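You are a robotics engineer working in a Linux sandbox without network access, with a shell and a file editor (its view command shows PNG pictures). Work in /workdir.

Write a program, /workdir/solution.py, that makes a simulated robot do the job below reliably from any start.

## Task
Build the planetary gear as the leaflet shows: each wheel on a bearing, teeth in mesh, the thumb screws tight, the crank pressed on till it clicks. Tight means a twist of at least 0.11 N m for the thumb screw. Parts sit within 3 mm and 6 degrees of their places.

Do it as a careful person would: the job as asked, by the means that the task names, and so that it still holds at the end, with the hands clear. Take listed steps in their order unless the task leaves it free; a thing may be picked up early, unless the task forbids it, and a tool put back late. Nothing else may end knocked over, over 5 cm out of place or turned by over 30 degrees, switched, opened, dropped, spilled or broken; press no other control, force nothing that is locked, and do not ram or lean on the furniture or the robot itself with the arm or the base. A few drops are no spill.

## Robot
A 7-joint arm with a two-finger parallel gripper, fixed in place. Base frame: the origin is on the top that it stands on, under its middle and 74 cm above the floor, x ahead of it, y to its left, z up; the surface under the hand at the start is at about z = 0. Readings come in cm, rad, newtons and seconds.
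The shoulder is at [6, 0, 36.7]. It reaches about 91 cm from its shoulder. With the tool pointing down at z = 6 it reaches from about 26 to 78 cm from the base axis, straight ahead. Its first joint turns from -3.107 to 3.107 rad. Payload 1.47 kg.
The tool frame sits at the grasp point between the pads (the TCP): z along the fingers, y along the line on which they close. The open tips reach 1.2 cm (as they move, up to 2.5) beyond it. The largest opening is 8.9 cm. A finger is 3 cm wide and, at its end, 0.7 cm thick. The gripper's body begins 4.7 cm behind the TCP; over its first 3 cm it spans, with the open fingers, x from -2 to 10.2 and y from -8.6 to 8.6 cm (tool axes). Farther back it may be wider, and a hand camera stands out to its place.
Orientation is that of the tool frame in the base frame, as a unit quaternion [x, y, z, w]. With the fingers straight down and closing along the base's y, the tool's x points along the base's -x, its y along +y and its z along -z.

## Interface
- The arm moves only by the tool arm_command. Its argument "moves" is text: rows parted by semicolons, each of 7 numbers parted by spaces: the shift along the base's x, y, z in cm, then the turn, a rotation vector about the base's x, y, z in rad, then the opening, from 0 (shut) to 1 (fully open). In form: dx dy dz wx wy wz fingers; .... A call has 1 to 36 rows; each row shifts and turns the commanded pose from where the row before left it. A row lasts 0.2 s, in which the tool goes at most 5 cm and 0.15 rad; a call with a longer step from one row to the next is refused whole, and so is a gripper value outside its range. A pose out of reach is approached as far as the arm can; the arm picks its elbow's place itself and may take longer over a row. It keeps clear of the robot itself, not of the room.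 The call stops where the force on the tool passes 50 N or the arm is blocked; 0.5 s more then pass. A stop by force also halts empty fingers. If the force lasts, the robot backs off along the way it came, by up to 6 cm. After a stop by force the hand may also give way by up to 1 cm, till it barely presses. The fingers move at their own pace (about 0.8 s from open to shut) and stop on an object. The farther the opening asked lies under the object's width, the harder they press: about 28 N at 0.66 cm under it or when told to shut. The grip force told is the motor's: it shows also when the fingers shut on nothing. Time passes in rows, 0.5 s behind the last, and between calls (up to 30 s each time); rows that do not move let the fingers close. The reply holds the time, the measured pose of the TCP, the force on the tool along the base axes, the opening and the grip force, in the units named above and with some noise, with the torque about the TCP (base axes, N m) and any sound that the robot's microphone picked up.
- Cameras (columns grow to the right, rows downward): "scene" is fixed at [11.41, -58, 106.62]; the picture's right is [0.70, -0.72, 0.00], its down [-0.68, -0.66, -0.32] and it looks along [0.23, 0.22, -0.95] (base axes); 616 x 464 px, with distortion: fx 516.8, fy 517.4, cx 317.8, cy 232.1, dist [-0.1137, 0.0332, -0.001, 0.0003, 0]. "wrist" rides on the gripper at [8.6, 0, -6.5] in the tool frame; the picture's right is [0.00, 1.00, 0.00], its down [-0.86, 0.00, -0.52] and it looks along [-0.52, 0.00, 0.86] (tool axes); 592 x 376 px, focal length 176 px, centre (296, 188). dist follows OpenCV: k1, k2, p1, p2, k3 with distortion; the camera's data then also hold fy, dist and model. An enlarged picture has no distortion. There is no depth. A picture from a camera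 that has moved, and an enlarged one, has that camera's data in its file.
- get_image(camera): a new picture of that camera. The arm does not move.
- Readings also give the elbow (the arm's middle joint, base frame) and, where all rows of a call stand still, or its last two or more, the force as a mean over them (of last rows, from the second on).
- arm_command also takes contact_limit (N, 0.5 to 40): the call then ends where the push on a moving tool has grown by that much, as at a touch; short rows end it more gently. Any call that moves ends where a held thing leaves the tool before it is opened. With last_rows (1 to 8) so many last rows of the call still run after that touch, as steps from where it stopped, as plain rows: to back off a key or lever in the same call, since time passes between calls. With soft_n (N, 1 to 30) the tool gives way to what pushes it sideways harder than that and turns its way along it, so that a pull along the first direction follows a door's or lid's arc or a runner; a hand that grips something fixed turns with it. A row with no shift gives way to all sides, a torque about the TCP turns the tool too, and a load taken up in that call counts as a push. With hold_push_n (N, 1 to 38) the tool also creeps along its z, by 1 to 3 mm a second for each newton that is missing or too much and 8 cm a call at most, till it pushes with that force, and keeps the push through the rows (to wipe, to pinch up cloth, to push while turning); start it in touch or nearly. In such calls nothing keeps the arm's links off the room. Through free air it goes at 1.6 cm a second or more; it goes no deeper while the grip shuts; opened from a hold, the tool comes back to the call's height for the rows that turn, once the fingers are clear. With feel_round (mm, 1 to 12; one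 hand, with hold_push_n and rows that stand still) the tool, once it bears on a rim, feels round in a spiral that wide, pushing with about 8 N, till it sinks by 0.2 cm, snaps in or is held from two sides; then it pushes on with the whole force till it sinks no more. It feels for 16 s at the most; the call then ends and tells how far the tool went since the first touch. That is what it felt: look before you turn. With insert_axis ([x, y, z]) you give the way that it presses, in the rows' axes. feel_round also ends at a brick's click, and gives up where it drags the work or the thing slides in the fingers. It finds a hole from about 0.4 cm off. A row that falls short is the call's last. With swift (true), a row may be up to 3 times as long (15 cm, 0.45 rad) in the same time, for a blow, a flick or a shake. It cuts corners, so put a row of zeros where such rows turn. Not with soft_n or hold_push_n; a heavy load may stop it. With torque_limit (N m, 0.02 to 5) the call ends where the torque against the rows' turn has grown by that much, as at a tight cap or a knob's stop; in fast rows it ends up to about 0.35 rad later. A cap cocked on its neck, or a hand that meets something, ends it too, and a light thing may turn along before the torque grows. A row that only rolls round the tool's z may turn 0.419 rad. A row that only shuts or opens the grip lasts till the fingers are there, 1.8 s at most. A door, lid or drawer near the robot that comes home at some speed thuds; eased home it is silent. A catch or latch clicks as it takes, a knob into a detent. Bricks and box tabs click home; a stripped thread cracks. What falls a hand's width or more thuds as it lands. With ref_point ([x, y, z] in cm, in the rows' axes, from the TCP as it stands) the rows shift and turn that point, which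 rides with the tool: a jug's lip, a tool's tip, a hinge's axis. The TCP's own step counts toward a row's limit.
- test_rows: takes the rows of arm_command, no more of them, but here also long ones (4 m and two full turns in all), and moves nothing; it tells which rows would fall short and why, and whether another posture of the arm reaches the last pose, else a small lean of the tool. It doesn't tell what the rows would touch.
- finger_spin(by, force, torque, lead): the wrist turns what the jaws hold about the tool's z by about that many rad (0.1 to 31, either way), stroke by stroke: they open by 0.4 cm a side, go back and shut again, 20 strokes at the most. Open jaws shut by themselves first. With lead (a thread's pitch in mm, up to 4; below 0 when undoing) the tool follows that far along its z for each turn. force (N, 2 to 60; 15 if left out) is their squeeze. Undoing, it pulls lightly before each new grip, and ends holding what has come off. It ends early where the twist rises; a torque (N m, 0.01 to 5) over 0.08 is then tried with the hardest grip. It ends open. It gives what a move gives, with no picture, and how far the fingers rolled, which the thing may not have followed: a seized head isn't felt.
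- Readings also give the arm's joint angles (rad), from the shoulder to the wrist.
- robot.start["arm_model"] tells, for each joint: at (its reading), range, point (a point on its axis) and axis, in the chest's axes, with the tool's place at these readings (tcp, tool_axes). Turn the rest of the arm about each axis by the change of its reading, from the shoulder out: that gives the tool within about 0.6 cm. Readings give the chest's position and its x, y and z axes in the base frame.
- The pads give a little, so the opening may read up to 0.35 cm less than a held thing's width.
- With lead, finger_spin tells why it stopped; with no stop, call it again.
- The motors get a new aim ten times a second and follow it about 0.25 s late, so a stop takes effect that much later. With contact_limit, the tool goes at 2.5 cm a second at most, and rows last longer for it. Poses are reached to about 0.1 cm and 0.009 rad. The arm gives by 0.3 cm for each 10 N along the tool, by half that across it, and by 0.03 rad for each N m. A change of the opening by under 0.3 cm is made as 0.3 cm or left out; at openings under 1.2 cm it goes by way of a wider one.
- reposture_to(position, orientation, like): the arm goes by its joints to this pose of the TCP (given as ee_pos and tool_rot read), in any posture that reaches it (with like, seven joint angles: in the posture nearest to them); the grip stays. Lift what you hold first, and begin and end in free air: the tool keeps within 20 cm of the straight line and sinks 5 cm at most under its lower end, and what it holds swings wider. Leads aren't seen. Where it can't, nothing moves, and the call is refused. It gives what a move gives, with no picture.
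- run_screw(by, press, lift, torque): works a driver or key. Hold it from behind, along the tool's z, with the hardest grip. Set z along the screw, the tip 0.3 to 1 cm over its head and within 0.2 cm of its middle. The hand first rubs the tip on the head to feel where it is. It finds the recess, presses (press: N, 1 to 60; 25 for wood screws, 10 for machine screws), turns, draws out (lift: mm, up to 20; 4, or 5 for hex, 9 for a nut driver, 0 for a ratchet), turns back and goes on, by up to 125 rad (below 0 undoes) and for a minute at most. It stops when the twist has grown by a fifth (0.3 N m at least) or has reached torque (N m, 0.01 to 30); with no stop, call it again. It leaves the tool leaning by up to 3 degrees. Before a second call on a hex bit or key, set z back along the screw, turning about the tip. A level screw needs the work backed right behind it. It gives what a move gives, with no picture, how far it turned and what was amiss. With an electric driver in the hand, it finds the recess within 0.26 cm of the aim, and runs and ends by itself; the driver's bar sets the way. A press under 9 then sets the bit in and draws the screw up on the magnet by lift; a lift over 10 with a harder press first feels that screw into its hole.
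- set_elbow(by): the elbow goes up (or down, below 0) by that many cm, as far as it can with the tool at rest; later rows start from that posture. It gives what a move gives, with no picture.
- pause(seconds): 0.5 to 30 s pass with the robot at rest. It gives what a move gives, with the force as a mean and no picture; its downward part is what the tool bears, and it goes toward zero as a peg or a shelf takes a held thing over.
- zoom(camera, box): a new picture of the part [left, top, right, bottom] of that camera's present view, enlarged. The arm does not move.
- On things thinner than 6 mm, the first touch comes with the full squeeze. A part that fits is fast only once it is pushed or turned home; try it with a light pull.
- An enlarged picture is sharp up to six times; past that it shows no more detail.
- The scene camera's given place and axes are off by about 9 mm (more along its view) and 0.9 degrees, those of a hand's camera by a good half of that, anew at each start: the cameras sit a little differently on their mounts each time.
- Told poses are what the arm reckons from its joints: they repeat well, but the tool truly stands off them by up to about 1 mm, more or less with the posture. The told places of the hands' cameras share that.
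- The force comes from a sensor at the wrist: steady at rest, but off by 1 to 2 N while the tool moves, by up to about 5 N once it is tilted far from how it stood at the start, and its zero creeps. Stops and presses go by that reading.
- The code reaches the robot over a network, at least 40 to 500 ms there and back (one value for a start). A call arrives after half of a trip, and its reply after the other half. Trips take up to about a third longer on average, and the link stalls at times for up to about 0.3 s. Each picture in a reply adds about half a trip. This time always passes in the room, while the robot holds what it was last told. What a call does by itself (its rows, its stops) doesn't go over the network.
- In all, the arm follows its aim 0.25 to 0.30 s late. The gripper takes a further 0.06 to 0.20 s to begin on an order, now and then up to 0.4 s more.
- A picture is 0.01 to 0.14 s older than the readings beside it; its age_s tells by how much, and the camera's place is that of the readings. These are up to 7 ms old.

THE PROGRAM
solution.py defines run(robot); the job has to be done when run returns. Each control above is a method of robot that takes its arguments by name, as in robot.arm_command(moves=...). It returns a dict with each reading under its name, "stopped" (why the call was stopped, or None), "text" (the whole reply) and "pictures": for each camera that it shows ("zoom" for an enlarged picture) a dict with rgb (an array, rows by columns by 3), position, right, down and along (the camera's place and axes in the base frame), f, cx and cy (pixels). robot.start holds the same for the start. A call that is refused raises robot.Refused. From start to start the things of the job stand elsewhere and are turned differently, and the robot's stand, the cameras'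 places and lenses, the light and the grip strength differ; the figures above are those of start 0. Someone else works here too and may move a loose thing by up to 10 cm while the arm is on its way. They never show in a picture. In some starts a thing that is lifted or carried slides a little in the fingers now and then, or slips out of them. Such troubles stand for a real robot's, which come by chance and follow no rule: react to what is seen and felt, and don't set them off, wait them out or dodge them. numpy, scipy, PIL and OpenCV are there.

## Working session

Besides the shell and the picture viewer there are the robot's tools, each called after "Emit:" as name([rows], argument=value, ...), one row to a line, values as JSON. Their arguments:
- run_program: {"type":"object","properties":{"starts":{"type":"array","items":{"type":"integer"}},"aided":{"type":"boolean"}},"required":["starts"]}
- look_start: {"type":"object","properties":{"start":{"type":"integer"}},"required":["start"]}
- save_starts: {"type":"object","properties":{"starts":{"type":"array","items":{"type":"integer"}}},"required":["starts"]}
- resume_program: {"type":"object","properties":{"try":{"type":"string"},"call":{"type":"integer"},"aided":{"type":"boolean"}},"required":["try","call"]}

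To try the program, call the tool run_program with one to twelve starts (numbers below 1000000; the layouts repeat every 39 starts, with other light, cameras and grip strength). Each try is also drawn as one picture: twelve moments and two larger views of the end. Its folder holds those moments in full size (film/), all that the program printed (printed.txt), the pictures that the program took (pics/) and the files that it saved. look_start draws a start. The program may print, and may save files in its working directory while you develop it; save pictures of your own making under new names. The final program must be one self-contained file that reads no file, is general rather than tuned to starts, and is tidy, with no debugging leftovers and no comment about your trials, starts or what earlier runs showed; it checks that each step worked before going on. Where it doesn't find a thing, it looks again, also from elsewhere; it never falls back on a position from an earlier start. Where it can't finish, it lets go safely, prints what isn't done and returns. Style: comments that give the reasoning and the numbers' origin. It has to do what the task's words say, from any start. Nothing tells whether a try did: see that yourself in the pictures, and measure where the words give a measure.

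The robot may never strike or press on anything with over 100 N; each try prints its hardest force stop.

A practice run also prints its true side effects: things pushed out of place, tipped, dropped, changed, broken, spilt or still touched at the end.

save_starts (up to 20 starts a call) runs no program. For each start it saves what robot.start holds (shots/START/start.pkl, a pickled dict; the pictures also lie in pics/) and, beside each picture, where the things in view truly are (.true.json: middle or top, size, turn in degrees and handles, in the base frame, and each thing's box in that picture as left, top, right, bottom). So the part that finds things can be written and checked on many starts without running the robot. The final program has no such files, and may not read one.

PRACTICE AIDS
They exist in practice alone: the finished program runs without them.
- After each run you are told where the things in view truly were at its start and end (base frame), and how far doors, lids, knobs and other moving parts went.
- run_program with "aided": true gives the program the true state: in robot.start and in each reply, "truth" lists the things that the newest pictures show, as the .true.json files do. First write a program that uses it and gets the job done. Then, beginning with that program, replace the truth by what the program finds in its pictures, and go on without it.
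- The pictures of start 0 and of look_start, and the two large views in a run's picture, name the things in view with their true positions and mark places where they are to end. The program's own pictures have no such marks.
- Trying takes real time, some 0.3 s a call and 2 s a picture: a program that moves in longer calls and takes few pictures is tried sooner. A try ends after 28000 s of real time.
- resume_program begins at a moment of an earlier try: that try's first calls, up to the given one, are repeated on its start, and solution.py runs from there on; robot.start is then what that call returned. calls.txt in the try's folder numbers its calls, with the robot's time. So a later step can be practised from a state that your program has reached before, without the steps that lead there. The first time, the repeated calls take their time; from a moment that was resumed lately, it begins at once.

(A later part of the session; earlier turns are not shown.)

Emit:
run_program(starts=[3], aided=true)

```text
start 3: the program ran to its end; ended at 365 s after 239 calls; force stops 0; side effects: none; picture: runs/007_start3/film.png
truly, at the start (base frame, cm): skate bearing middle [21.0, -22.2, 1.8], turned 0.0 degrees; skate bearing middle [26.5, -22.2, 1.8], turned 0.0 degrees; skate bearing middle [32.0, -22.2, 1.8], turned 0.0 degrees; skate bearing middle [37.5, -22.2, 1.8], turned 0.0 degrees; planet gear middle [21.7, -15.2, 1.5], turned 0.0 degrees; brass spacer middle [67.0, -22.9, 1.9], turned -33.0 degrees; planet gear middle [33.2, -28.7, 1.2], turned -101.0 degrees; brass spacer middle [75.2, -10.3, 1.9], turned 32.0 degrees; planet gear middle [47.1, 4.5, 1.5], turned -169.0 degrees; brass spacer middle [74.4, -28.0, 1.1], turned 102.0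 degrees; sun gear middle [49.0, -21.3, 4.1], turned -23.0 degrees; ring gear middle [29.0, -3.2, 1.6], turned 0.0 degrees; carrier bridge middle [67.0, -2.8, 1.2], turned 0.0 degrees; thumb screw middle [69.2, -11.1, 1.7], turned 46.0 degrees; thumb screw middle [70.6, 4.3, 1.7], turned 177.0 degrees; thumb screw middle [59.3, 0.9, 1.7], turned -98.0 degrees
truly, at the end (base frame, cm): skate bearing middle [48.5, -7.2, 6.3], turned 136.0 degrees; skate bearing middle [51.7, -9.0, 6.7], turned 14.0 degrees; planet gear middle [51.6, -9.0, 7.0], turned 30.0 degrees; brass spacer middle [67.0, -22.9, 1.9], turned -33.0 degrees; planet gear middle [48.5, -3.5, 7.4], turned -120.0 degrees; brass spacer middle [75.2, -10.3, 1.9], turned 32.0 degrees; planet gear middle [45.5, -8.7, 7.4], turned -29.0 degrees; brass spacer middle [74.4, -28.0, 1.1], turned 102.0 degrees; sun gear middle [49.0, -21.3, 4.1], turned -23.0 degrees; ring gear middle [29.0, -3.2, 1.6], turned 0.0 degrees; carrier bridge middle [67.0, -2.8, 1.2], turned 0.0 degrees; thumb screw middle [69.2, -11.1, 1.7], turned 46.0 degrees; thumb screw middle [70.6, 4.3, 1.7], turned 177.0 degrees; thumb screw middle [59.3, 0.9, 1.7], turned -98.0 degrees; hand crank middle [57.5, -22.8, 1.9], turned -94.0 degrees; gear base middle [48.5, -7.2, 3.7], turned 0.0 degrees
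```

```bash
cd /workdir && cat runs/007_start3/log.txt | cut -c1-260 | tail -150; ls runs/007_start3
```

```text
# entry [ 0.105  0.074  3.68   0.001 -0.006 -0.008]
128 arm_com 11 {'contact_limit': 5} t205.3 [45.31 -8.92 9.13] F[0.0 -0.1 0.3] T[0.01 0.03 -0.01] o2.21 g27.4 q[-0.4 0.3 0.2 2.5 -0.1 0.4 -0.4] stopped in row 3: the force on the tool changed by as much as was asked; the commanded pose now lies on the row's lin
# probe [ 0.096  0.069  3.5    0.001 -0.006 -0.008] [ 0.  -0.1  0.3]
129 arm_com 1  t206.6 [45.32 -8.92 9.12] F[0.1 -0.1 0.0] T[0.02 0.01 -0.01] o2.81 g0.1 q[-0.4 0.3 0.2 2.5 -0.1 0.4 -0.4]  
130 arm_com 4  t208.2 [45.28 -8.96 14.12] F[0.2 -0.3 -0.2] T[0.05 0.03 -0.01] o2.81 g0.1 q[-0.5 0.1 0.2 2.5 -0.0 0.5 -0.5]  
131 zoom
132 arm_com 1  t210.2 [45.28 -8.95 14.08] F[0.2 -0.3 0.0] T[0.05 0.04 -0.01] o8.83 g0.1 q[-0.5 0.1 0.2 2.5 -0.0 0.5 -0.5]  
133 arm_com 6  t212.1 [29.18 -24.5 10.32] F[-0.2 -0.3 0.2] T[0.04 -0.02 -0.01] o8.83 g0.0 q[-0.8 0.1 -0.0 2.7 0.0 0.3 -1.1]  
134 zoom
135 arm_com 2  t214.4 [36.11 -22.76 10.16] F[0.1 -0.1 0.1] T[0.02 0.01 -0.01] o8.83 g0.1 q[-0.7 0.2 0.0 2.6 -0.0 0.4 -0.9]  
136 zoom
# examine bearing 0.987 [-10.977 -14.979   1.42 ] tilt 0.0
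# plan 0.323 0 3.4
137 arm_com 1  t216.9 [36.12 -22.76 10.15] F[0.2 0.0 -0.1] T[0.02 0.03 -0.01] o3.4 g0.0 q[-0.7 0.2 0.0 2.6 -0.0 0.4 -0.9]  
138 arm_com 7  t219.1 [37.49 -22.19 11.02] F[0.2 0.1 -0.1] T[-0.01 0.03 -0.01] o3.4 g0.0 q[-0.5 0.2 -0.1 2.6 0.0 0.4 -0.1]  
139 arm_com 10 {'contact_limit': 8} t221.8 [37.46 -22.14 7.19] F[0.1 0.0 0.0] T[0.01 0.02 -0.01] o3.4 g0.1 q[-0.6 0.3 -0.1 2.5 0.1 0.3 -0.2]  
140 zoom
# fit 7 bearing 0.969 [ 0.022 -0.022 -0.    -0.    -0.     0.   ]
141 arm_com 1  t223.2 [37.55 -22.18 4.88] F[0.0 0.0 0.0] T[0.0 -0.01 -0.01] o3.4 g0.1 q[-0.6 0.4 -0.0 2.5 0.1 0.2 -0.2]  
142 arm_com 3 {'contact_limit': 5} t224.6 [37.55 -22.29 4.07] F[-0.1 -0.1 0.2] T[0.03 -0.02 -0.02] o3.4 g0.0 q[-0.6 0.4 -0.0 2.5 0.1 0.2 -0.2]  
143 arm_com 1  t225.6 [37.52 -22.26 3.95] F[0.5 -0.6 0.2] T[0.09 0.06 -0.02] o3.4 g0.2 q[-0.6 0.4 -0.0 2.5 0.1 0.2 -0.2]  
144 arm_com 1  t226.5 [37.47 -22.21 3.96] F[0.1 -0.1 -0.1] T[0.03 0.01 -0.02] o3.4 g0.1 q[-0.6 0.4 -0.0 2.5 0.1 0.2 -0.2]  
145 arm_com 1  t227.8 [37.43 -22.16 3.94] F[-0.2 0.2 0.0] T[0.0 -0.03 -0.01] o2.16 g27.5 q[-0.6 0.4 -0.0 2.5 0.1 0.2 -0.2]  
# picked bearing 2.16 [ 0.096 -0.003 -0.041 -0.001  0.002  0.   ]
146 arm_com 2  t229.0 [37.38 -22.11 5.47] F[0.1 -0.2 0.0] T[0.04 0.02 -0.01] o2.16 g27.5 q[-0.6 0.4 -0.0 2.5 0.1 0.2 -0.2]  
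# goal 0.307
147 arm_com 7  t231.3 [51.55 -8.95 11.49] F[0.1 0.0 -0.1] T[0.01 0.01 -0.02] o2.16 g28.0 q[-0.2 0.4 0.1 2.3 -0.0 0.5 0.1]  
148 arm_com 4 {'contact_limit': 8} t232.9 [51.52 -8.95 10.12] F[0.0 0.3 -0.6] T[-0.02 -0.01 -0.01] o2.16 g28.1 q[-0.2 0.4 0.1 2.3 -0.0 0.5 0.1]  
149 zoom
# fit 8 bearing 0.957 [-0.007  0.069  0.027  0.     0.001  0.007]
150 arm_com 1  t234.2 [51.52 -9.14 9.34] F[0.1 0.3 -0.3] T[-0.04 0.02 -0.01] o2.16 g28.1 q[-0.2 0.4 0.0 2.3 -0.0 0.5 0.1]  
151 arm_com 1  t235.3 [51.43 -8.96 9.31] F[0.5 0.0 -0.2] T[0.01 0.06 -0.02] o2.16 g27.7 q[-0.2 0.4 0.0 2.3 -0.0 0.5 0.1]  
152 arm_com 1  t236.2 [51.55 -8.96 9.32] F[0.1 0.0 -0.1] T[0.01 0.02 -0.02] o2.16 g27.7 q[-0.2 0.4 0.0 2.3 -0.0 0.5 0.1]  
153 arm_com 1  t237.2 [51.54 -8.96 9.32] F[0.0 -0.5 -0.2] T[0.07 0.0 -0.02] o2.16 g27.7 q[-0.2 0.4 0.0 2.3 -0.0 0.5 0.1]  
# entry [ 0.056  0.016  3.7   -0.001 -0.002 -0.002]
154 arm_com 11 {'contact_limit': 5} t238.4 [51.53 -8.98 9.01] F[0.2 0.0 0.3] T[0.02 0.04 -0.02] o2.16 g27.8 q[-0.2 0.4 0.0 2.3 -0.0 0.4 0.1] stopped in row 3: the force on the tool changed by as much as was asked; the commanded pose now lies on the row's line 
# probe [ 0.042 -0.001  3.39  -0.001 -0.002 -0.002] [0.2 0.  0.3]
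155 arm_com 1  t239.6 [51.53 -8.98 9.0] F[-0.1 -0.1 0.0] T[0.02 -0.01 -0.02] o2.76 g0.1 q[-0.2 0.4 0.0 2.3 -0.0 0.4 0.1]  
156 arm_com 4  t241.3 [51.47 -8.98 14.04] F[0.1 -0.1 -0.2] T[0.02 0.01 -0.02] o2.76 g0.0 q[-0.3 0.3 0.1 2.3 -0.0 0.6 0.1]  
157 zoom
158 arm_com 2  t242.9 [51.47 -8.99 14.01] F[0.0 0.0 -0.2] T[0.01 -0.01 -0.01] o2.76 g0.0 q[-0.3 0.3 0.1 2.3 -0.0 0.6 0.1]  
# CHECKPOINT b call 158
159 arm_com 1  t244.6 [51.47 -8.98 14.01] F[-0.2 -0.1 -0.1] T[0.02 -0.03 -0.01] o8.88 g0.0 q[-0.3 0.3 0.1 2.3 -0.0 0.6 0.1]  
160 arm_com 9  t247.9 [24.91 -26.43 11.26] F[-0.1 -0.1 0.1] T[0.04 -0.01 -0.02] o8.88 g0.0 q[-0.7 0.0 -0.2 2.8 0.0 0.3 -0.7]  
161 zoom
162 arm_com 2  t250.2 [31.78 -28.25 10.96] F[0.1 -0.2 0.1] T[0.04 0.02 -0.01] o8.88 g0.1 q[-0.7 0.2 -0.2 2.6 0.1 0.4 -0.6]  
163 zoom
# examine planet 0.919 [-15.261 -21.321   0.522] tilt 13.664
# plan 0.064 0.0 5.26
164 arm_com 1  t252.5 [31.8 -28.27 11.08] F[0.2 -0.1 0.0] T[0.02 0.01 -0.01] o5.29 g0.0 q[-0.7 0.2 -0.2 2.6 0.1 0.4 -0.6]  
165 arm_com 9  t255.8 [33.22 -30.01 11.49] F[0.0 -0.1 0.1] T[0.02 0.03 -0.01] o5.29 g0.0 q[-0.7 0.3 -0.2 2.3 0.3 0.7 -0.2]  
166 arm_com 13 {'contact_limit': 8} t259.1 [33.23 -29.95 6.56] F[0.2 0.0 0.3] T[-0.01 0.03 0.0] o5.29 g0.1 q[-0.7 0.5 -0.2 2.3 0.4 0.6 -0.3]  
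167 zoom
# fit 9 planet 0.894 [-0.029  0.013  0.    -0.     0.    -0.004]
168 arm_com 1  t260.5 [33.11 -29.54 4.54] F[0.2 0.5 -0.2] T[-0.05 0.04 -0.02] o5.29 g0.1 q[-0.7 0.5 -0.1 2.3 0.4 0.6 -0.3]  
169 arm_com 5 {'contact_limit': 5} t262.2 [33.24 -29.03 2.92] F[0.3 0.1 0.1] T[-0.01 0.05 0.0] o5.29 g0.1 q[-0.7 0.6 -0.1 2.3 0.5 0.5 -0.3]  
170 arm_com 1  t263.1 [33.14 -29.1 2.91] F[0.1 -0.2 0.2] T[0.02 0.02 -0.01] o5.29 g0.0 q[-0.7 0.6 -0.1 2.3 0.5 0.5 -0.3]  
171 arm_com 1  t265.0 [33.12 -29.17 2.98] F[-1.4 -0.4 2.8] T[0.0 0.1 0.01] o4.05 g28.0 q[-0.7 0.5 -0.1 2.3 0.5 0.5 -0.3]  
# picked planet 4.05 [-0.023  0.002  0.076  0.001 -0.003  0.   ]
172 arm_com 2  t266.1 [33.05 -29.37 4.38] F[0.1 0.2 -0.2] T[-0.01 0.03 -0.02] o4.05 g28.2 q[-0.7 0.5 -0.1 2.3 0.4 0.6 -0.3]  
# goal 0.126
173 arm_com 14  t269.7 [48.45 -3.8 11.34] F[0.0 -0.2 0.0] T[0.02 0.01 -0.01] o4.05 g27.4 q[0.1 0.3 -0.1 2.4 0.1 0.5 1.2]  
174 arm_com 3 {'contact_limit': 8} t271.0 [48.52 -3.59 10.17] F[0.0 -0.1 -0.2] T[0.02 0.0 -0.01] o4.05 g27.6 q[0.1 0.3 -0.1 2.4 0.1 0.4 1.2]  
175 zoom
# fit 10 planet 0.751 [-0.043 -0.03  -0.027 -0.001  0.019  0.003]
176 arm_com 1  t272.4 [48.46 -3.57 9.43] F[-2.5 1.6 3.5] T[0.08 0.02 -0.01] o4.05 g27.4 q[0.1 0.3 -0.1 2.4 0.1 0.4 1.1]  
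177 arm_com 1  t273.3 [48.45 -3.55 9.42] F[-4.1 1.4 6.2] T[0.1 0.12 0.0] o4.05 g28.1 q[0.1 0.3 -0.1 2.4 0.1 0.4 1.2]  
178 arm_com 1  t274.2 [48.43 -3.56 9.39] F[-3.8 3.7 5.0] T[0.17 0.08 -0.01] o4.05 g28.0 q[0.0 0.3 -0.1 2.4 0.1 0.4 1.1]  
179 arm_com 1  t275.2 [48.48 -3.53 9.32] F[-4.9 5.0 6.3] T[0.16 0.14 -0.03] o4.05 g28.1 q[0.1 0.3 -0.1 2.4 0.1 0.4 1.2]  
# entry [-0.012  0.087  3.677 -0.006  0.004  0.   ]
180 arm_com 11 {'contact_limit': 5} t276.3 [48.47 -3.53 9.32] F[-0.3 0.0 0.5] T[0.05 0.04 -0.01] o4.05 g27.8 q[0.1 0.3 -0.1 2.4 0.1 0.4 1.2] stopped in row 2: the force on the tool changed by as much as was asked; the commanded pose now lies on the row's line 
# probe [-0.019  0.091  3.677 -0.005  0.003  0.003] [-0.3  0.   0.5]
181 arm_com 1  t277.6 [48.47 -3.53 9.31] F[-0.2 0.2 0.2] T[-0.01 -0.03 -0.01] o4.65 g0.1 q[0.1 0.3 -0.1 2.4 0.1 0.4 1.2]  
182 arm_com 4  t279.2 [48.41 -3.51 14.28] F[0.2 -0.3 -0.2] T[0.05 0.03 -0.02] o4.65 g0.1 q[0.1 0.2 -0.2 2.4 0.0 0.5 1.2]  
183 zoom
184 arm_com 1  t281.2 [48.41 -3.54 14.23] F[0.1 -0.3 0.1] T[0.06 0.02 -0.02] o8.88 g0.2 q[0.1 0.2 -0.2 2.4 0.0 0.5 1.2]  
185 arm_com 10  t284.0 [39.01 7.83 11.27] F[0.2 0.2 0.2] T[-0.01 0.04 0.0] o8.88 g0.1 q[0.2 0.1 0.0 2.7 -0.0 0.4 0.6]  
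186 zoom
187 arm_com 2  t285.5 [45.81 5.05 11.01] F[0.0 -0.4 -0.1] T[0.06 0.01 -0.02] o8.88 g0.0 q[0.1 0.2 0.0 2.5 0.0 0.4 0.5]  
188 zoom
# examine planet 0.921 [-1.397 11.684  0.837] tilt 0.0
# plan 0.154 0.0 5.26
189 arm_com 1  t287.7 [45.81 5.09 11.03] F[0.1 -0.1 0.0] T[0.02 0.0 -0.02] o5.29 g0.1 q[0.1 0.2 0.0 2.5 0.0 0.4 0.5]  
190 arm_com 15  t291.4 [47.08 4.45 11.13] F[0.1 -0.1 0.1] T[0.02 0.02 -0.01] o5.29 g0.1 q[0.4 0.3 -0.3 2.5 0.2 0.4 2.1]  
191 arm_com 11 {'contact_limit': 8} t294.4 [47.07 4.49 6.98] F[0.1 0.1 0.1] T[0.0 0.01 -0.01] o5.29 g0.0 q[0.4 0.4 -0.2 2.4 0.3 0.3 2.1]  
192 zoom
# fit 11 planet 0.88 [-0.007  0.042  0.    -0.     0.    -0.002]
193 arm_com 1  t295.7 [47.13 4.49 4.94] F[0.2 -0.4 0.1] T[0.07 0.03 0.0] o5.29 g0.1 q[0.3 0.5 -0.2 2.4 0.3 0.3 2.1]  
194 arm_com 5 {'contact_limit': 5} t297.5 [47.05 4.52 3.33] F[-0.2 0.1 -0.1] T[0.0 -0.03 -0.01] o5.29 g0.0 q[0.3 0.5 -0.2 2.4 0.3 0.2 2.0]  
195 arm_com 1  t298.4 [47.05 4.52 3.35] F[0.0 -0.1 0.1] T[0.01 0.01 -0.01] o5.29 g0.2 q[0.3 0.5 -0.2 2.4 0.3 0.2 2.0]  
196 arm_com 1  t299.4 [47.05 4.5 3.24] F[0.1 -0.1 -0.2] T[0.02 0.01 -0.01] o5.29 g0.1 q[0.3 0.5 -0.2 2.4 0.3 0.2 2.0]  
197 arm_com 1  t300.3 [47.03 4.5 3.33] F[0.0 -0.1 -0.1] T[0.01 0.0 -0.01] o5.29 g0.0 q[0.3 0.5 -0.2 2.4 0.3 0.2 2.0]  
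198 arm_com 1  t302.1 [47.02 4.5 3.33] F[0.1 0.0 0.0] T[-0.02 0.01 -0.02] o4.05 g28.2 q[0.3 0.5 -0.2 2.4 0.3 0.2 2.0]  
# picked planet 4.05 [-0.041  0.003  0.026  0.001  0.001 -0.002]
199 arm_com 3  t303.5 [47.07 4.51 4.78] F[-0.1 0.1 0.1] T[-0.02 0.0 -0.02] o4.05 g28.1 q[0.3 0.5 -0.2 2.4 0.3 0.3 2.1]  
# goal 0.049
200 arm_com 22  t308.7 [45.41 -8.97 12.78] F[0.1 0.2 -0.3] T[-0.02 0.01 -0.02] o4.05 g27.9 q[-0.1 0.2 -0.1 2.5 0.0 0.5 -0.5]  
201 arm_com 7 {'contact_limit': 8} t310.8 [45.38 -8.97 10.14] F[0.0 -0.1 -0.2] T[0.02 0.0 -0.01] o4.05 g27.5 q[-0.1 0.3 -0.1 2.5 0.1 0.4 -0.5]  
202 zoom
# fit 12 planet 0.778 [-0.022  0.008 -0.019 -0.001  0.003 -0.001]
203 arm_com 1  t312.1 [45.41 -8.88 9.43] F[-2.2 2.7 5.8] T[0.08 0.06 0.01] o4.05 g27.1 q[-0.1 0.3 -0.1 2.5 0.1 0.4 -0.5]  
204 arm_com 1  t313.1 [45.43 -8.88 9.42] F[-2.3 4.7 8.2] T[0.12 0.14 -0.01] o4.05 g27.3 q[-0.1 0.3 -0.1 2.5 0.1 0.4 -0.5]  
205 arm_com 1  t314.0 [45.43 -8.87 9.41] F[-3.3 8.0 10.8] T[0.26 0.08 0.0] o4.05 g28.0 q[-0.1 0.3 -0.1 2.5 0.1 0.4 -0.5]  
206 arm_com 1  t315.0 [45.43 -8.91 9.41] F[-3.0 9.5 12.6] T[0.29 0.1 0.0] o4.05 g27.5 q[-0.1 0.3 -0.1 2.5 0.1 0.4 -0.5]  
# entry [ 0.019 -0.117  3.817 -0.009 -0.003 -0.006]
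207 arm_com 11 {'contact_limit': 5} t316.2 [45.47 -8.93 9.34] F[-0.4 0.4 0.5] T[0.01 0.0 -0.02] o4.05 g27.4 q[-0.1 0.3 -0.1 2.5 0.1 0.4 -0.5] stopped in row 2: the force on the tool changed by as much as was asked; the commanded pose now lies on the row's line
# probe [-0.026 -0.12   3.747 -0.009 -0.003 -0.006] [-0.4  0.4  0.5]
208 arm_com 12 {'contact_limit': 15} t317.6 [45.47 -8.93 9.33] F[-0.1 0.1 0.5] T[0.04 0.03 -0.01] o4.05 g28.0 q[-0.1 0.3 -0.1 2.5 0.1 0.4 -0.5] stopped in row 3: the force on the tool changed by as much as was asked; the commanded pose now lies on the row's li
# press [-0.026 -0.12   3.737 -0.009 -0.003 -0.006] [-0.1  0.1  0.5]
209 arm_com 1  t318.7 [45.47 -8.93 9.33] F[0.0 0.1 0.3] T[0.0 0.01 -0.01] o4.65 g0.0 q[-0.1 0.3 -0.1 2.5 0.1 0.4 -0.5]  
210 arm_com 4  t320.2 [45.39 -8.89 14.34] F[0.4 0.1 -0.1] T[-0.01 0.07 -0.01] o4.65 g0.0 q[-0.1 0.1 -0.1 2.5 0.0 0.5 -0.5]  
211 zoom
212 arm_com 1  t322.3 [45.41 -8.9 14.31] F[0.0 -0.3 0.1] T[0.05 0.01 -0.01] o8.88 g0.0 q[-0.1 0.1 -0.1 2.5 0.0 0.5 -0.5]  
213 arm_com 14  t325.9 [18.97 -23.25 11.22] F[-0.1 0.1 0.0] T[-0.01 -0.02 -0.01] o8.88 g0.0 q[-0.6 -0.1 -0.5 3.0 -0.2 0.3 -2.2]  
214 zoom
215 arm_com 10  t329.0 [28.27 -15.82 11.02] F[-0.2 -0.2 0.4] T[0.03 -0.03 -0.02] o8.88 g0.0 q[-0.3 -0.1 -0.4 2.9 -0.1 0.3 -2.6]  
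216 zoom
# examine planet 0.939 [-26.773  -7.99    0.866] tilt 0.0
# plan 0.329 0.8 5.26
217 arm_com 1  t331.4 [28.24 -15.84 11.03] F[-0.1 0.0 0.2] T[0.01 -0.01 -0.02] o5.29 g0.1 q[-0.3 -0.1 -0.4 2.9 -0.1 0.3 -2.6]  
218 arm_com 22  t336.6 [22.29 -15.81 11.03] F[0.1 -0.3 0.0] T[0.05 0.02 -0.01] o5.29 g0.0 q[-0.8 -0.2 0.0 3.1 0.0 0.3 0.0]  
219 arm_com 10 {'contact_limit': 8} t339.3 [22.26 -15.68 7.09] F[-0.1 -0.1 0.2] T[0.02 -0.01 -0.01] o5.29 g0.1 q[-0.8 0.0 -0.0 3.1 -0.0 0.0 0.0]  
220 zoom
# fit 13 planet 0.914 [ 0.01  -0.016  0.     0.     0.     0.002]
221 arm_com 1  t340.7 [22.31 -15.78 4.93] F[0.0 0.1 -0.3] T[0.0 0.0 0.0] o5.29 g0.0 q[-0.7 0.2 -0.0 3.0 -0.1 -0.1 0.1]  
222 arm_com 4 {'contact_limit': 5} t342.2 [22.3 -15.77 3.41] F[0.0 -0.1 0.1] T[0.03 0.0 -0.01] o5.29 g0.0 q[-0.7 0.3 -0.0 3.0 -0.0 -0.2 0.1]  
223 arm_com 1  t343.1 [22.23 -15.83 3.32] F[-0.2 0.0 -0.2] T[0.02 -0.03 0.0] o5.29 g0.0 q[-0.8 0.3 -0.0 3.0 -0.1 -0.2 0.1]  
224 arm_com 1  t344.1 [22.32 -15.76 3.33] F[0.0 -0.1 0.2] T[0.01 0.01 -0.01] o5.29 g0.1 q[-0.7 0.3 -0.0 3.0 -0.0 -0.2 0.1]  
225 arm_com 1  t345.9 [22.31 -15.74 3.32] F[-0.1 -0.1 0.0] T[0.03 -0.01 -0.01] o4.05 g27.4 q[-0.7 0.3 -0.0 3.0 -0.0 -0.2 0.1]  
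# picked planet 4.05 [-0.002  0.005 -0.013  0.002 -0.001  0.001]
226 arm_com 3  t347.2 [22.26 -15.71 4.84] F[0.0 -0.1 -0.2] T[0.02 0.0 -0.01] o4.05 g27.4 q[-0.7 0.2 -0.0 3.0 -0.0 -0.1 0.1]  
# goal 0.009
227 arm_com 10  t350.8 [52.3 -9.29 12.77] F[-0.3 0.0 -0.1] T[0.01 -0.03 -0.01] o4.05 g27.5 q[-0.5 0.4 0.3 2.2 -0.2 0.6 0.2]  
228 arm_com 7 {'contact_limit': 8} t353.7 [52.43 -9.18 10.11] F[0.0 0.2 0.0] T[-0.02 0.01 -0.01] o4.05 g27.4 q[-0.5 0.4 0.3 2.2 -0.3 0.5 0.3]  
229 zoom
# fit 14 planet 0.736 [ 0.007  0.003  0.04   0.001  0.001 -0.001]
230 arm_com 1  t355.0 [52.39 -9.2 9.31] F[1.0 -0.4 0.3] T[-0.01 -0.03 -0.01] o4.05 g27.9 q[-0.5 0.5 0.3 2.2 -0.3 0.5 0.3]  
231 arm_com 1  t356.0 [52.37 -9.21 9.19] F[0.8 -0.3 -0.1] T[0.01 -0.04 0.0] o4.05 g27.7 q[-0.5 0.5 0.3 2.2 -0.3 0.5 0.3]  
232 arm_com 1  t356.9 [52.39 -9.21 9.29] F[0.3 -0.3 -0.2] T[0.04 0.0 0.0] o4.05 g27.0 q[-0.5 0.5 0.3 2.2 -0.3 0.5 0.3]  
233 arm_com 1  t357.9 [52.35 -9.21 9.26] F[1.5 -0.1 0.2] T[0.12 -0.04 -0.01] o4.05 g27.3 q[-0.5 0.5 0.3 2.2 -0.3 0.5 0.3]  
# entry [ 0.011 -0.007  3.697 -0.006 -0.01   0.007]
234 arm_com 11 {'contact_limit': 5} t359.2 [52.33 -9.23 8.93] F[0.1 0.1 0.7] T[0.01 0.02 -0.01] o4.05 g27.0 q[-0.5 0.5 0.3 2.2 -0.3 0.5 0.3] stopped in row 3: the force on the tool changed by as much as was asked; the commanded pose now lies on the row's line 
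# probe [-0.018 -0.001  3.371 -0.002 -0.008  0.001] [0.1 0.1 0.7]
235 arm_com 11 {'contact_limit': 15} t360.7 [52.38 -9.22 8.8] F[0.4 -0.8 0.5] T[0.0 -0.01 0.0] o4.05 g27.7 q[-0.5 0.5 0.3 2.2 -0.3 0.5 0.3] stopped in row 4: the force on the tool changed by as much as was asked; the commanded pose now lies on the row's line a
# press [ 0.034 -0.02   3.239 -0.003 -0.01   0.001] [ 0.4 -0.8  0.5]
236 arm_com 1  t361.8 [52.24 -9.25 8.82] F[-0.2 0.1 0.0] T[-0.01 -0.03 -0.01] o4.65 g0.1 q[-0.5 0.5 0.3 2.2 -0.3 0.5 0.3]  
237 arm_com 4  t363.4 [52.23 -9.21 13.86] F[-0.2 -0.2 -0.4] T[0.04 -0.02 -0.01] o4.65 g0.1 q[-0.6 0.3 0.3 2.2 -0.2 0.6 0.2]  
238 zoom
239 arm_com 2  t364.9 [52.24 -9.21 13.82] F[0.1 0.0 -0.1] T[0.01 0.02 -0.01] o4.65 g0.1 q[-0.5 0.3 0.3 2.2 -0.2 0.6 0.2]  
# CHECKPOINT p call 239
b0.pkl
b0.png
b1.pkl
b1.png
b2.pkl
b2.png
b3.pkl
b3.png
calls.txt
cp_b.pkl
cp_p.pkl
cp_s.pkl
film
film.png
fit1.jpg
fit1.pkl
fit10.jpg
fit10.pkl
fit11.jpg
fit11.pkl
fit12.jpg
fit12.pkl
fit13.jpg
fit13.pkl
fit14.jpg
fit14.pkl
fit2.jpg
fit2.pkl
fit3.jpg
fit3.pkl
fit4.jpg
fit4.pkl
fit5.jpg
fit5.pkl
fit6.jpg
fit6.pkl
fit7.jpg
fit7.pkl
fit8.jpg
fit8.pkl
fit9.jpg
fit9.pkl
log.txt
p0.pkl
p0.png
p1.pkl
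p1.png
p2.pkl
p2.png
pics
printed.txt
solution.py
```

```bash
cd /workdir && wc -l src/*.py dev/*.py && cat src/10_head.py src/20_kit.py src/30_arm.py
```

```text
   100 src/10_head.py
    86 src/20_kit.py
   216 src/30_arm.py
   172 src/40_view.py
    68 src/45_findkit.py
   121 src/46_survey.py
   258 src/47_measure.py
    76 src/50_map.py
    71 src/55_grasps.py
   209 src/60_job.py
   116 src/70_handle.py
    43 dev/cal0.py
    25 dev/e1.py
    30 dev/e2.py
    20 dev/e3.py
    26 dev/e4.py
    26 dev/e5.py
    31 dev/geo1.py
    26 dev/geo2.py
    18 dev/geo3.py
    17 dev/geo4.py
    53 dev/hooks.py
    37 dev/kin.py
    23 dev/off.py
    38 dev/shapefit.py
    17 dev/t_meas.py
    15 dev/t_survey.py
    49 dev/tools.py
    39 dev/xlib.py
  2026 total
"""Builds the planetary gear of the leaflet from its loose parts.

Lengths are in cm, angles in rad, forces in N. A pose is a 4 x 4 matrix in the base frame.
The sizes of the kit and of the hand were measured in enlarged pictures; where things lie
is always taken from the pictures of the present run.
"""
import collections
import functools
import itertools

import cv2
import numpy as np
from scipy.optimize import least_squares, minimize
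from scipy.spatial.transform import Rotation

X, Y, Z = np.eye(3)
PI = np.pi
inv = np.linalg.inv
norm = np.linalg.norm
rad = np.radians


class Trouble(Exception):
    """A step did not work; the message says what was seen or felt."""


def note(*items):
    pass


# ---------------------------------------------------------------- poses

def shift(*offset):
    T = np.eye(4)
    T[:3, 3] = np.ravel(offset)
    return T


def turn(vector):
    T = np.eye(4)
    T[:3, :3] = cv2.Rodrigues(np.asarray(vector, float))[0]
    return T


def twist(six):
    """A small move given as three shifts and a rotation vector."""
    return shift(six[:3]) @ turn(six[3:6])


def about(point, vector):
    return shift(point) @ turn(vector) @ shift(-np.asarray(point))


def apply(T, points):
    return np.asarray(points, float) @ T[:3, :3].T + T[:3, 3]


def rotvec(T):
    return Rotation.from_matrix(T[:3, :3]).as_rotvec()


def first(items):
    return items[0]


def unit(v):
    return v / max(norm(v), 1e-9)


def wrap(angle, period=2 * PI):
    return (angle + period / 2) % period - period / 2


def heading(v):
    return np.arctan2(v[1], v[0])


def polar(radius, angle, z=0.0):
    angle = np.asarray(angle, float)
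    return np.stack([radius * np.cos(angle), radius * np.sin(angle), z + 0 * angle], -1)


def angles(n, period=2 * PI):
    return np.arange(n) * period / n


def slant(T):
    """Angle between the z axis of a pose and the vertical."""
    return np.arccos(np.clip(T[2, 2], -1, 1))


def swing(a, b):
    """Rotation vector of the shortest turn from direction a to direction b."""
    axis = np.cross(a, b)
    return unit(axis) * np.arctan2(norm(axis), np.dot(a, b))


DOWN = turn(PI * Y)  # the tool with its fingers straight down


# ---------------------------------------------------------------- the kit
# Kit frame: origin on the table under the centre pin, x along the mat towards the screw
# rack, y towards the single planet pin and the leaflets.

MAT = (-31.0, 31.0, -20.0, 13.0)       # x from, x to, y from, y to
MAT_TOP = 0.8
TABLE_EDGE = -24.0
PLATE, PLATE_TOP = (-7.5, 7.5, -7.5, 7.5), 2.8
TRACK_RADII, TRACK_TOP = (5.8, 6.4), 3.0   # the white track that carries the ring gear
PIN_ANGLES = rad([90, 210, 330])
PINS = polar(3.6, PIN_ANGLES)          # pitch radii of sun and planet: 2 x 12 teeth x 3 mm / 2
PIN_TOP, PIN_HOLE = 6.64, 0.25
BEARING_PEGS = [(x, -15.0) for x in (-27.5, -22.0, -16.5, -11.0)]
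SPACER_PEGS = [(x, -6.0) for x in (15.0, 20.0, 25.0)]
RACK = (13.5, 26.5, -13.9, -12.1)
RACK_SOCKETS = [(x, -13.0) for x in (15.0, 20.0, 25.0)]
RACK_TOP = 1.94
LABEL = (-29.9, -19.7, -19.5, -17.9)
# The plate under the robot, in the base frame: from and to along x, y and z.
STAND = ((-15, 15), (-13.5, 23), (0, 10.5))


def prism(outline, low, high):
    outline = np.asarray(outline, float)[:, :2]
    return np.vstack([np.c_[outline, np.full(len(outline), z)] for z in (low, high)])


def cylinder(radius, low, high, centre=(0, 0), sides=32):
    return prism(polar(radius, angles(sides))[:, :2] + np.asarray(centre)[:2], low, high)


def turned(profile, centre=(0, 0)):
    """A convex body of revolution from its (radius, height) corners."""
    return np.vstack([polar(radius, angles(32), z) + (*centre, 0) for radius, z in profile])


def block(box, low, high):
    x0, x1, y0, y1 = box
    return prism([(x0, y0), (x1, y0), (x1, y1), (x0, y1)], low, high)


def inside(box, points, margin=0.0):
    x, y = points[..., 0], points[..., 1]
    return ((x > box[0] - margin) & (x < box[1] + margin)
            & (y > box[2] - margin) & (y < box[3] + margin))


def wheel():
    """A 12-tooth wheel with a tooth along x; the teeth end in roofs that guide them into mesh."""
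    flank = [(1.4, 0.23), (1.7, 0.26), (1.9, 0.21), (2.1, 0.06)]
    tooth = np.vstack([prism(flank + [(r, -w) for r, w in flank], 0.25, 1.15),
                       block((1.4, 2.08, -0.03, 0.03), 0, 1.4)])
    return [cylinder(1.48, 0, 1.4)] + [apply(turn(a * Z), tooth) for a in angles(12)]


def spoke(length, half_width, low, high):
    return np.vstack([block((0, length, -half_width, half_width), low, high),
                      cylinder(half_width, low, high, (length, 0))])


# Each part is a union of convex pieces, in a frame at the middle of its underside, z up.
SHAPES = {
    "bearing": [cylinder(1.1, 0, 0.7)],
    "planet": wheel(),
    "sun": wheel() + [cylinder(1.0, 1.4, 5.35), turned([(0.71, 5.35), (0.71, 6.36), (0.6, 6.6)])],
    "ring": [cylinder(6.56, 0, 1.6, sides=72)],
    "spacer": [turned([(0.61, 0), (0.655, 0.04), (0.655, 2.17), (0.61, 2.21)])],
    "carrier": [cylinder(1.83, 0.03, 0.77)] + [apply(turn(a * Z), spoke(3.6, 1.03, 0.03, 0.77))
                                               for a in angles(3)],
    "screw": [cylinder(0.22, 0, 1.25), cylinder(0.6, 1.25, 1.5), cylinder(0.95, 1.5, 2.52)],
    "crank": [turned([(1.17, 0), (1.3, 0.14), (1.3, 1.13), (1.17, 1.27)]),
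              np.vstack([block((0, 4.95, -0.69, 0.69), 0.14, 1.13), block((0, 4.95, -0.55, 0.55), 0, 1.27)]),
              turned([(0.74, 0), (0.88, 0.14), (0.88, 1.13), (0.74, 1.27)], (4.95, 0))],
}
# The crank's knob is black, so it is no part of the green outline.
KNOB = [cylinder(0.47, 1.27, 1.55, (4.95, 0)),
        turned([(0.47, 1.55), (0.76, 1.95), (0.76, 3.84), (0.58, 4.12)], (4.95, 0))]
RING_WALL = (5.1, 6.55)                    # from the tips of its teeth to its outside
SOLIDS = dict(SHAPES, crank=SHAPES["crank"] + KNOB, ring=[
    prism([polar(r, a + s * PI / 36) for r in RING_WALL for s in (-1, 1)], 0, 1.6) for a in angles(36)])
SEAL = (0.605, 0.914)                      # radii of the dark ring on a bearing's face
# Hue of the coloured parts in degrees, and how far it may be off.
HUES = {"planet": (44, 11), "sun": (356, 14), "ring": (221, 25), "spacer": (40, 15),
        "carrier": (20, 11), "crank": (130, 30)}


# ---------------------------------------------------------------- the hand and the arm

FULL_OPENING = 8.88
PAD_HALF, PAD_CORNER = 1.5, 0.45
# The hand camera as it is meant to sit: place in the tool frame; right, down and along.
CAMERA = shift(8.63, 0, -6.44) @ turn(-0.5439 * Y) @ turn(PI / 2 * Z)


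def tip_reach(opening):
    """How far the finger tips lie beyond the TCP: they swing on links of 6.3 cm."""
    return 2.5 - 6.3 + np.sqrt(6.3 ** 2 - (opening / 2 - 0.6) ** 2)


def box_points(x, y, z, spacing):
    axes = [np.linspace(a, b, int(abs(b - a) / spacing) + 2) for a, b in (x, y, z)]
    grid = np.stack(np.meshgrid(*axes, indexing="ij"), -1)
    shell = np.ones(grid.shape[:3], bool)
    shell[1:-1, 1:-1, 1:-1] = False
    return grid[shell]


@functools.lru_cache(maxsize=None)
def finger_pieces(opening):
    """Points on the pad, its backing and its link, for both fingers, in the tool frame."""
    y, tip = opening / 2, tip_reach(opening)
    pad = box_points((-PAD_HALF, PAD_HALF), (y, y + 0.75), (tip - 3.9, tip), 0.4)
    centre = np.c_[np.sign(pad[:, 0]) * (PAD_HALF - PAD_CORNER), pad[:, 1],
                   np.full(len(pad), tip - PAD_CORNER)]
    corner = (abs(pad[:, 0]) > PAD_HALF - PAD_CORNER) & (pad[:, 2] > tip - PAD_CORNER)
    out = (pad - centre)[corner]
    pad[corner] = centre[corner] + out * np.minimum(1, PAD_CORNER / norm(out, axis=1))[:, None]
    backing = box_points((-0.95, 0.95), (y + 0.75, y + 1.4), (tip - 4.9, tip - 1.05), 0.5)
    elbow = [np.interp(opening, (0, 4.4, FULL_OPENING), v) for v in ((5, 7, 8.4), (-3.7, -4.9, -6.9))]
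    link = np.vstack([np.linspace((x, y + 1.5, tip - 4.1), (x, *elbow), 10) for x in (-0.8, 0, 0.8)])
    return [piece * [1, side, 1] for side in (1, -1) for piece in (pad, backing, link)]


@functools.lru_cache(maxsize=None)
def hand_points(opening):
    """Points on the fingers, and on the rest of the hand, in the tool frame."""
    body = np.vstack([box_points((-2.3, 2.3), (-5.1, 5.1), (-8, -4.6), 1.5),
                      box_points((-3.8, 3.8), (-5.1, 5.1), (-25, -9), 2.5),
                      box_points((6.7, 10.3), (-1.6, 1.6), (-9.2, -5.2), 1.5),
                      box_points((-5.9, -3.5), (-2.2, 2.2), (-12, -7.7), 1.5)])
    return np.vstack(finger_pieces(opening)), body


class Kinematics:
    """The arm's joints, from robot.start["arm_model"]."""

    def __init__(self, start):
        model = start["arm_model"]
        self.at = np.array(model["at"])
        self.range = np.array(model["range"])
        self.points = np.array(model["point"]) + start["chest position"]
        self.axes = np.array([unit(np.array(a, float)) for a in model["axis"]])
        self.tool = told_pose(start)
        self.shoulder = self.points[0]
        self.hand_length = abs((self.tool[:3, 3] - self.points[5]) @ self.tool[:3, 2])

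    def forward(self, q):
        """The tool's pose, and a point and the axis of each joint."""
        R, t = np.eye(3), np.zeros(3)
        points, axes = np.empty((7, 3)), np.empty((7, 3))
        for i in range(7):
            points[i], axes[i] = R @ self.points[i] + t, R @ self.axes[i]
            R = R @ cv2.Rodrigues(self.axes[i] * (q[i] - self.at[i]))[0]
            t = points[i] - R @ self.points[i]
        T = shift(t)
        T[:3, :3] = R
        return T @ self.tool, points, axes

    def inverse(self, T):
        """Joint angles with the elbow straight up and some room to every limit, or None."""
        wrist = T[:3, 3] - self.hand_length * T[:3, 2] - self.shoulder
        if norm(wrist) > 72.5:   # upper arm, forearm and wrist offset in line
            return None
        q = np.array([heading(wrist), 0.6, 0, 1.8, 0, 0.8, 0])
        D = inv(self.forward(q)[0]) @ T
        q[6] = np.arctan2(D[1, 0] - D[0, 1], D[0, 0] + D[1, 1])
        free = [0, 1, 3, 4, 5, 6]
        for _ in range(40):
            now, points, axes = self.forward(q)
            spin = cv2.Rodrigues(T[:3, :3] @ now[:3, :3].T)[0].ravel()
            error = np.r_[T[:3, 3] - now[:3, 3], 25 * spin]
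            if norm(error) < 0.03:
                q[[4, 6]] = wrap(q[[4, 6]])
                spare = np.minimum(q - self.range[:, 0], self.range[:, 1] - q).min()
                # Under 0.5 rad at the elbow the arm is all but stretched and cannot correct.
                return q if spare > 0.06 and q[3] > 0.5 else None
            J = np.r_[np.cross(axes, now[:3, 3] - points).T, 25 * axes.T][:, free]
            step = J.T @ np.linalg.solve(J @ J.T + np.eye(6), error)
            q[free] += step * min(1, 0.4 / abs(step).max())
        return None

    def link_points(self, q):
        """Points on the underside of the forearm and the wrist, which are 5.5 cm in radius."""
        _, p, _ = self.forward(q)
        spine = np.vstack([np.linspace(p[3], p[4], 8), np.linspace(p[5], p[6], 3)])
        around = np.vstack([polar(5.5, angles(8), -2), [[0, 0, -5.5]]])
        return (spine[:, None] + around).reshape(-1, 3)


def told_pose(reply):
    T = shift(reply["ee_pos"])
    T[:3, :3] = Rotation.from_quat(reply["tool_rot"]).as_matrix()
    return T


class Arm:
    """The robot's controls, in poses and widths."""

    def __init__(self, robot):
        self.robot = robot
        self.reply = robot.start
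        self.kin = Kinematics(robot.start)
        self.asked = FULL_OPENING
        self.bias = np.zeros(6)       # what the camera's told place adds to the tool's
        self.mount = np.zeros(6)      # how the camera truly sits on its told place
        self.gains = np.ones(3)       # white balance of the hand camera

    @property
    def pose(self):
        T = told_pose(self.reply)
        return shift(self.bias[:3]) @ about(T[:3, 3], self.bias[3:]) @ T

    @property
    def position(self):
        return self.pose[:3, 3]

    @property
    def joints(self):
        return np.array(self.reply["joint angles"])

    @property
    def opening(self):
        return self.reply["opening"]

    @property
    def force(self):
        return np.array(self.reply["contact_force"])

    def rows(self, steps, **options):
        """Runs steps of (shift, rotation vector); returns why the arm stopped, or None."""
        fingers = float(np.clip(self.asked / FULL_OPENING, 0, 1))
        for at in range(0, len(steps), 36):
            text = ";".join(" ".join(f"{v:.4f}" for v in (*step, fingers))
                            for step in steps[at:at + 36])
            self.reply = self.robot.arm_command(moves=text, **options)
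            if self.reply["stopped"]:
                return self.reply["stopped"]
        return None

    def follow(self, poses, stride=4.5, **options):
        """Goes through the poses, `stride` cm and 0.14 rad a row at most."""
        steps, last = [], self.pose
        for T in poses:
            move, spin = T[:3, 3] - last[:3, 3], rotvec(T @ inv(last))
            count = int(max(norm(move) / stride, norm(spin) / 0.14)) + 1
            steps += [np.r_[move, spin] / count] * count
            last = T
        return self.rows(steps, **options)

    def move(self, T, stride=3.0):
        stopped = self.follow([T], stride)
        if stopped:
            raise Trouble(f"a move was stopped: {stopped}")

    def settle(self, T, tolerance=0.03):
        """Takes out what is left of the error after a move."""
        for _ in range(3):
            if norm(T[:3, 3] - self.position) < tolerance and norm(rotvec(T @ inv(self.pose))) < 0.004:
                break
            self.move(T)

    def probe(self, T, limit, stride=0.4):
        """Goes to T slowly, till the push grows by `limit`; tells whether it touched."""
        return bool(self.follow([T], stride, contact_limit=limit))

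    def grip(self, width):
        self.asked = width
        self.rows([np.zeros(6)])

    def rest(self):
        self.rows([np.zeros(6)] * 2)

    def reposture(self, T, q):
        told = about(T[:3, 3], -self.bias[3:]) @ T
        self.reply = self.robot.reposture_to(
            position=(told[:3, 3] - self.bias[:3]).tolist(),
            orientation=Rotation.from_matrix(told[:3, :3]).as_quat().tolist(), like=q.tolist())

    def camera(self, T=None):
        """A view without a picture: what the hand camera would see with the tool at T."""
        lens = dict(self.robot.start["pictures"]["wrist"])
        told = (self.pose if T is None else T) @ CAMERA
        lens.update(right=told[:3, 0], down=told[:3, 1], along=told[:3, 2], position=told[:3, 3])
        return View(lens, self.mount)

    def fingers_in(self, view):
        return silhouette(view, self.pose, finger_pieces(round(self.opening, 1)))

    def zoom(self, box):
        picture = self.robot.zoom(camera="wrist", box=[int(round(v)) for v in box])["pictures"]["zoom"]
        return View(picture, self.mount, self.gains)

    def look(self, points):
        """An enlarged picture that holds the points; six times is the most that is sharp."""
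        wide = self.camera()
        pixels = wide.project(points)
        low, high = pixels.min(0), pixels.max(0)
        size = wide.size * np.clip(((high - low + 4) / wide.size).max(), 1 / 6, 1)
        middle = np.clip((low + high) / 2, size / 2, wide.size - size / 2)
        return self.zoom(np.r_[middle - size / 2, middle + size / 2])
```

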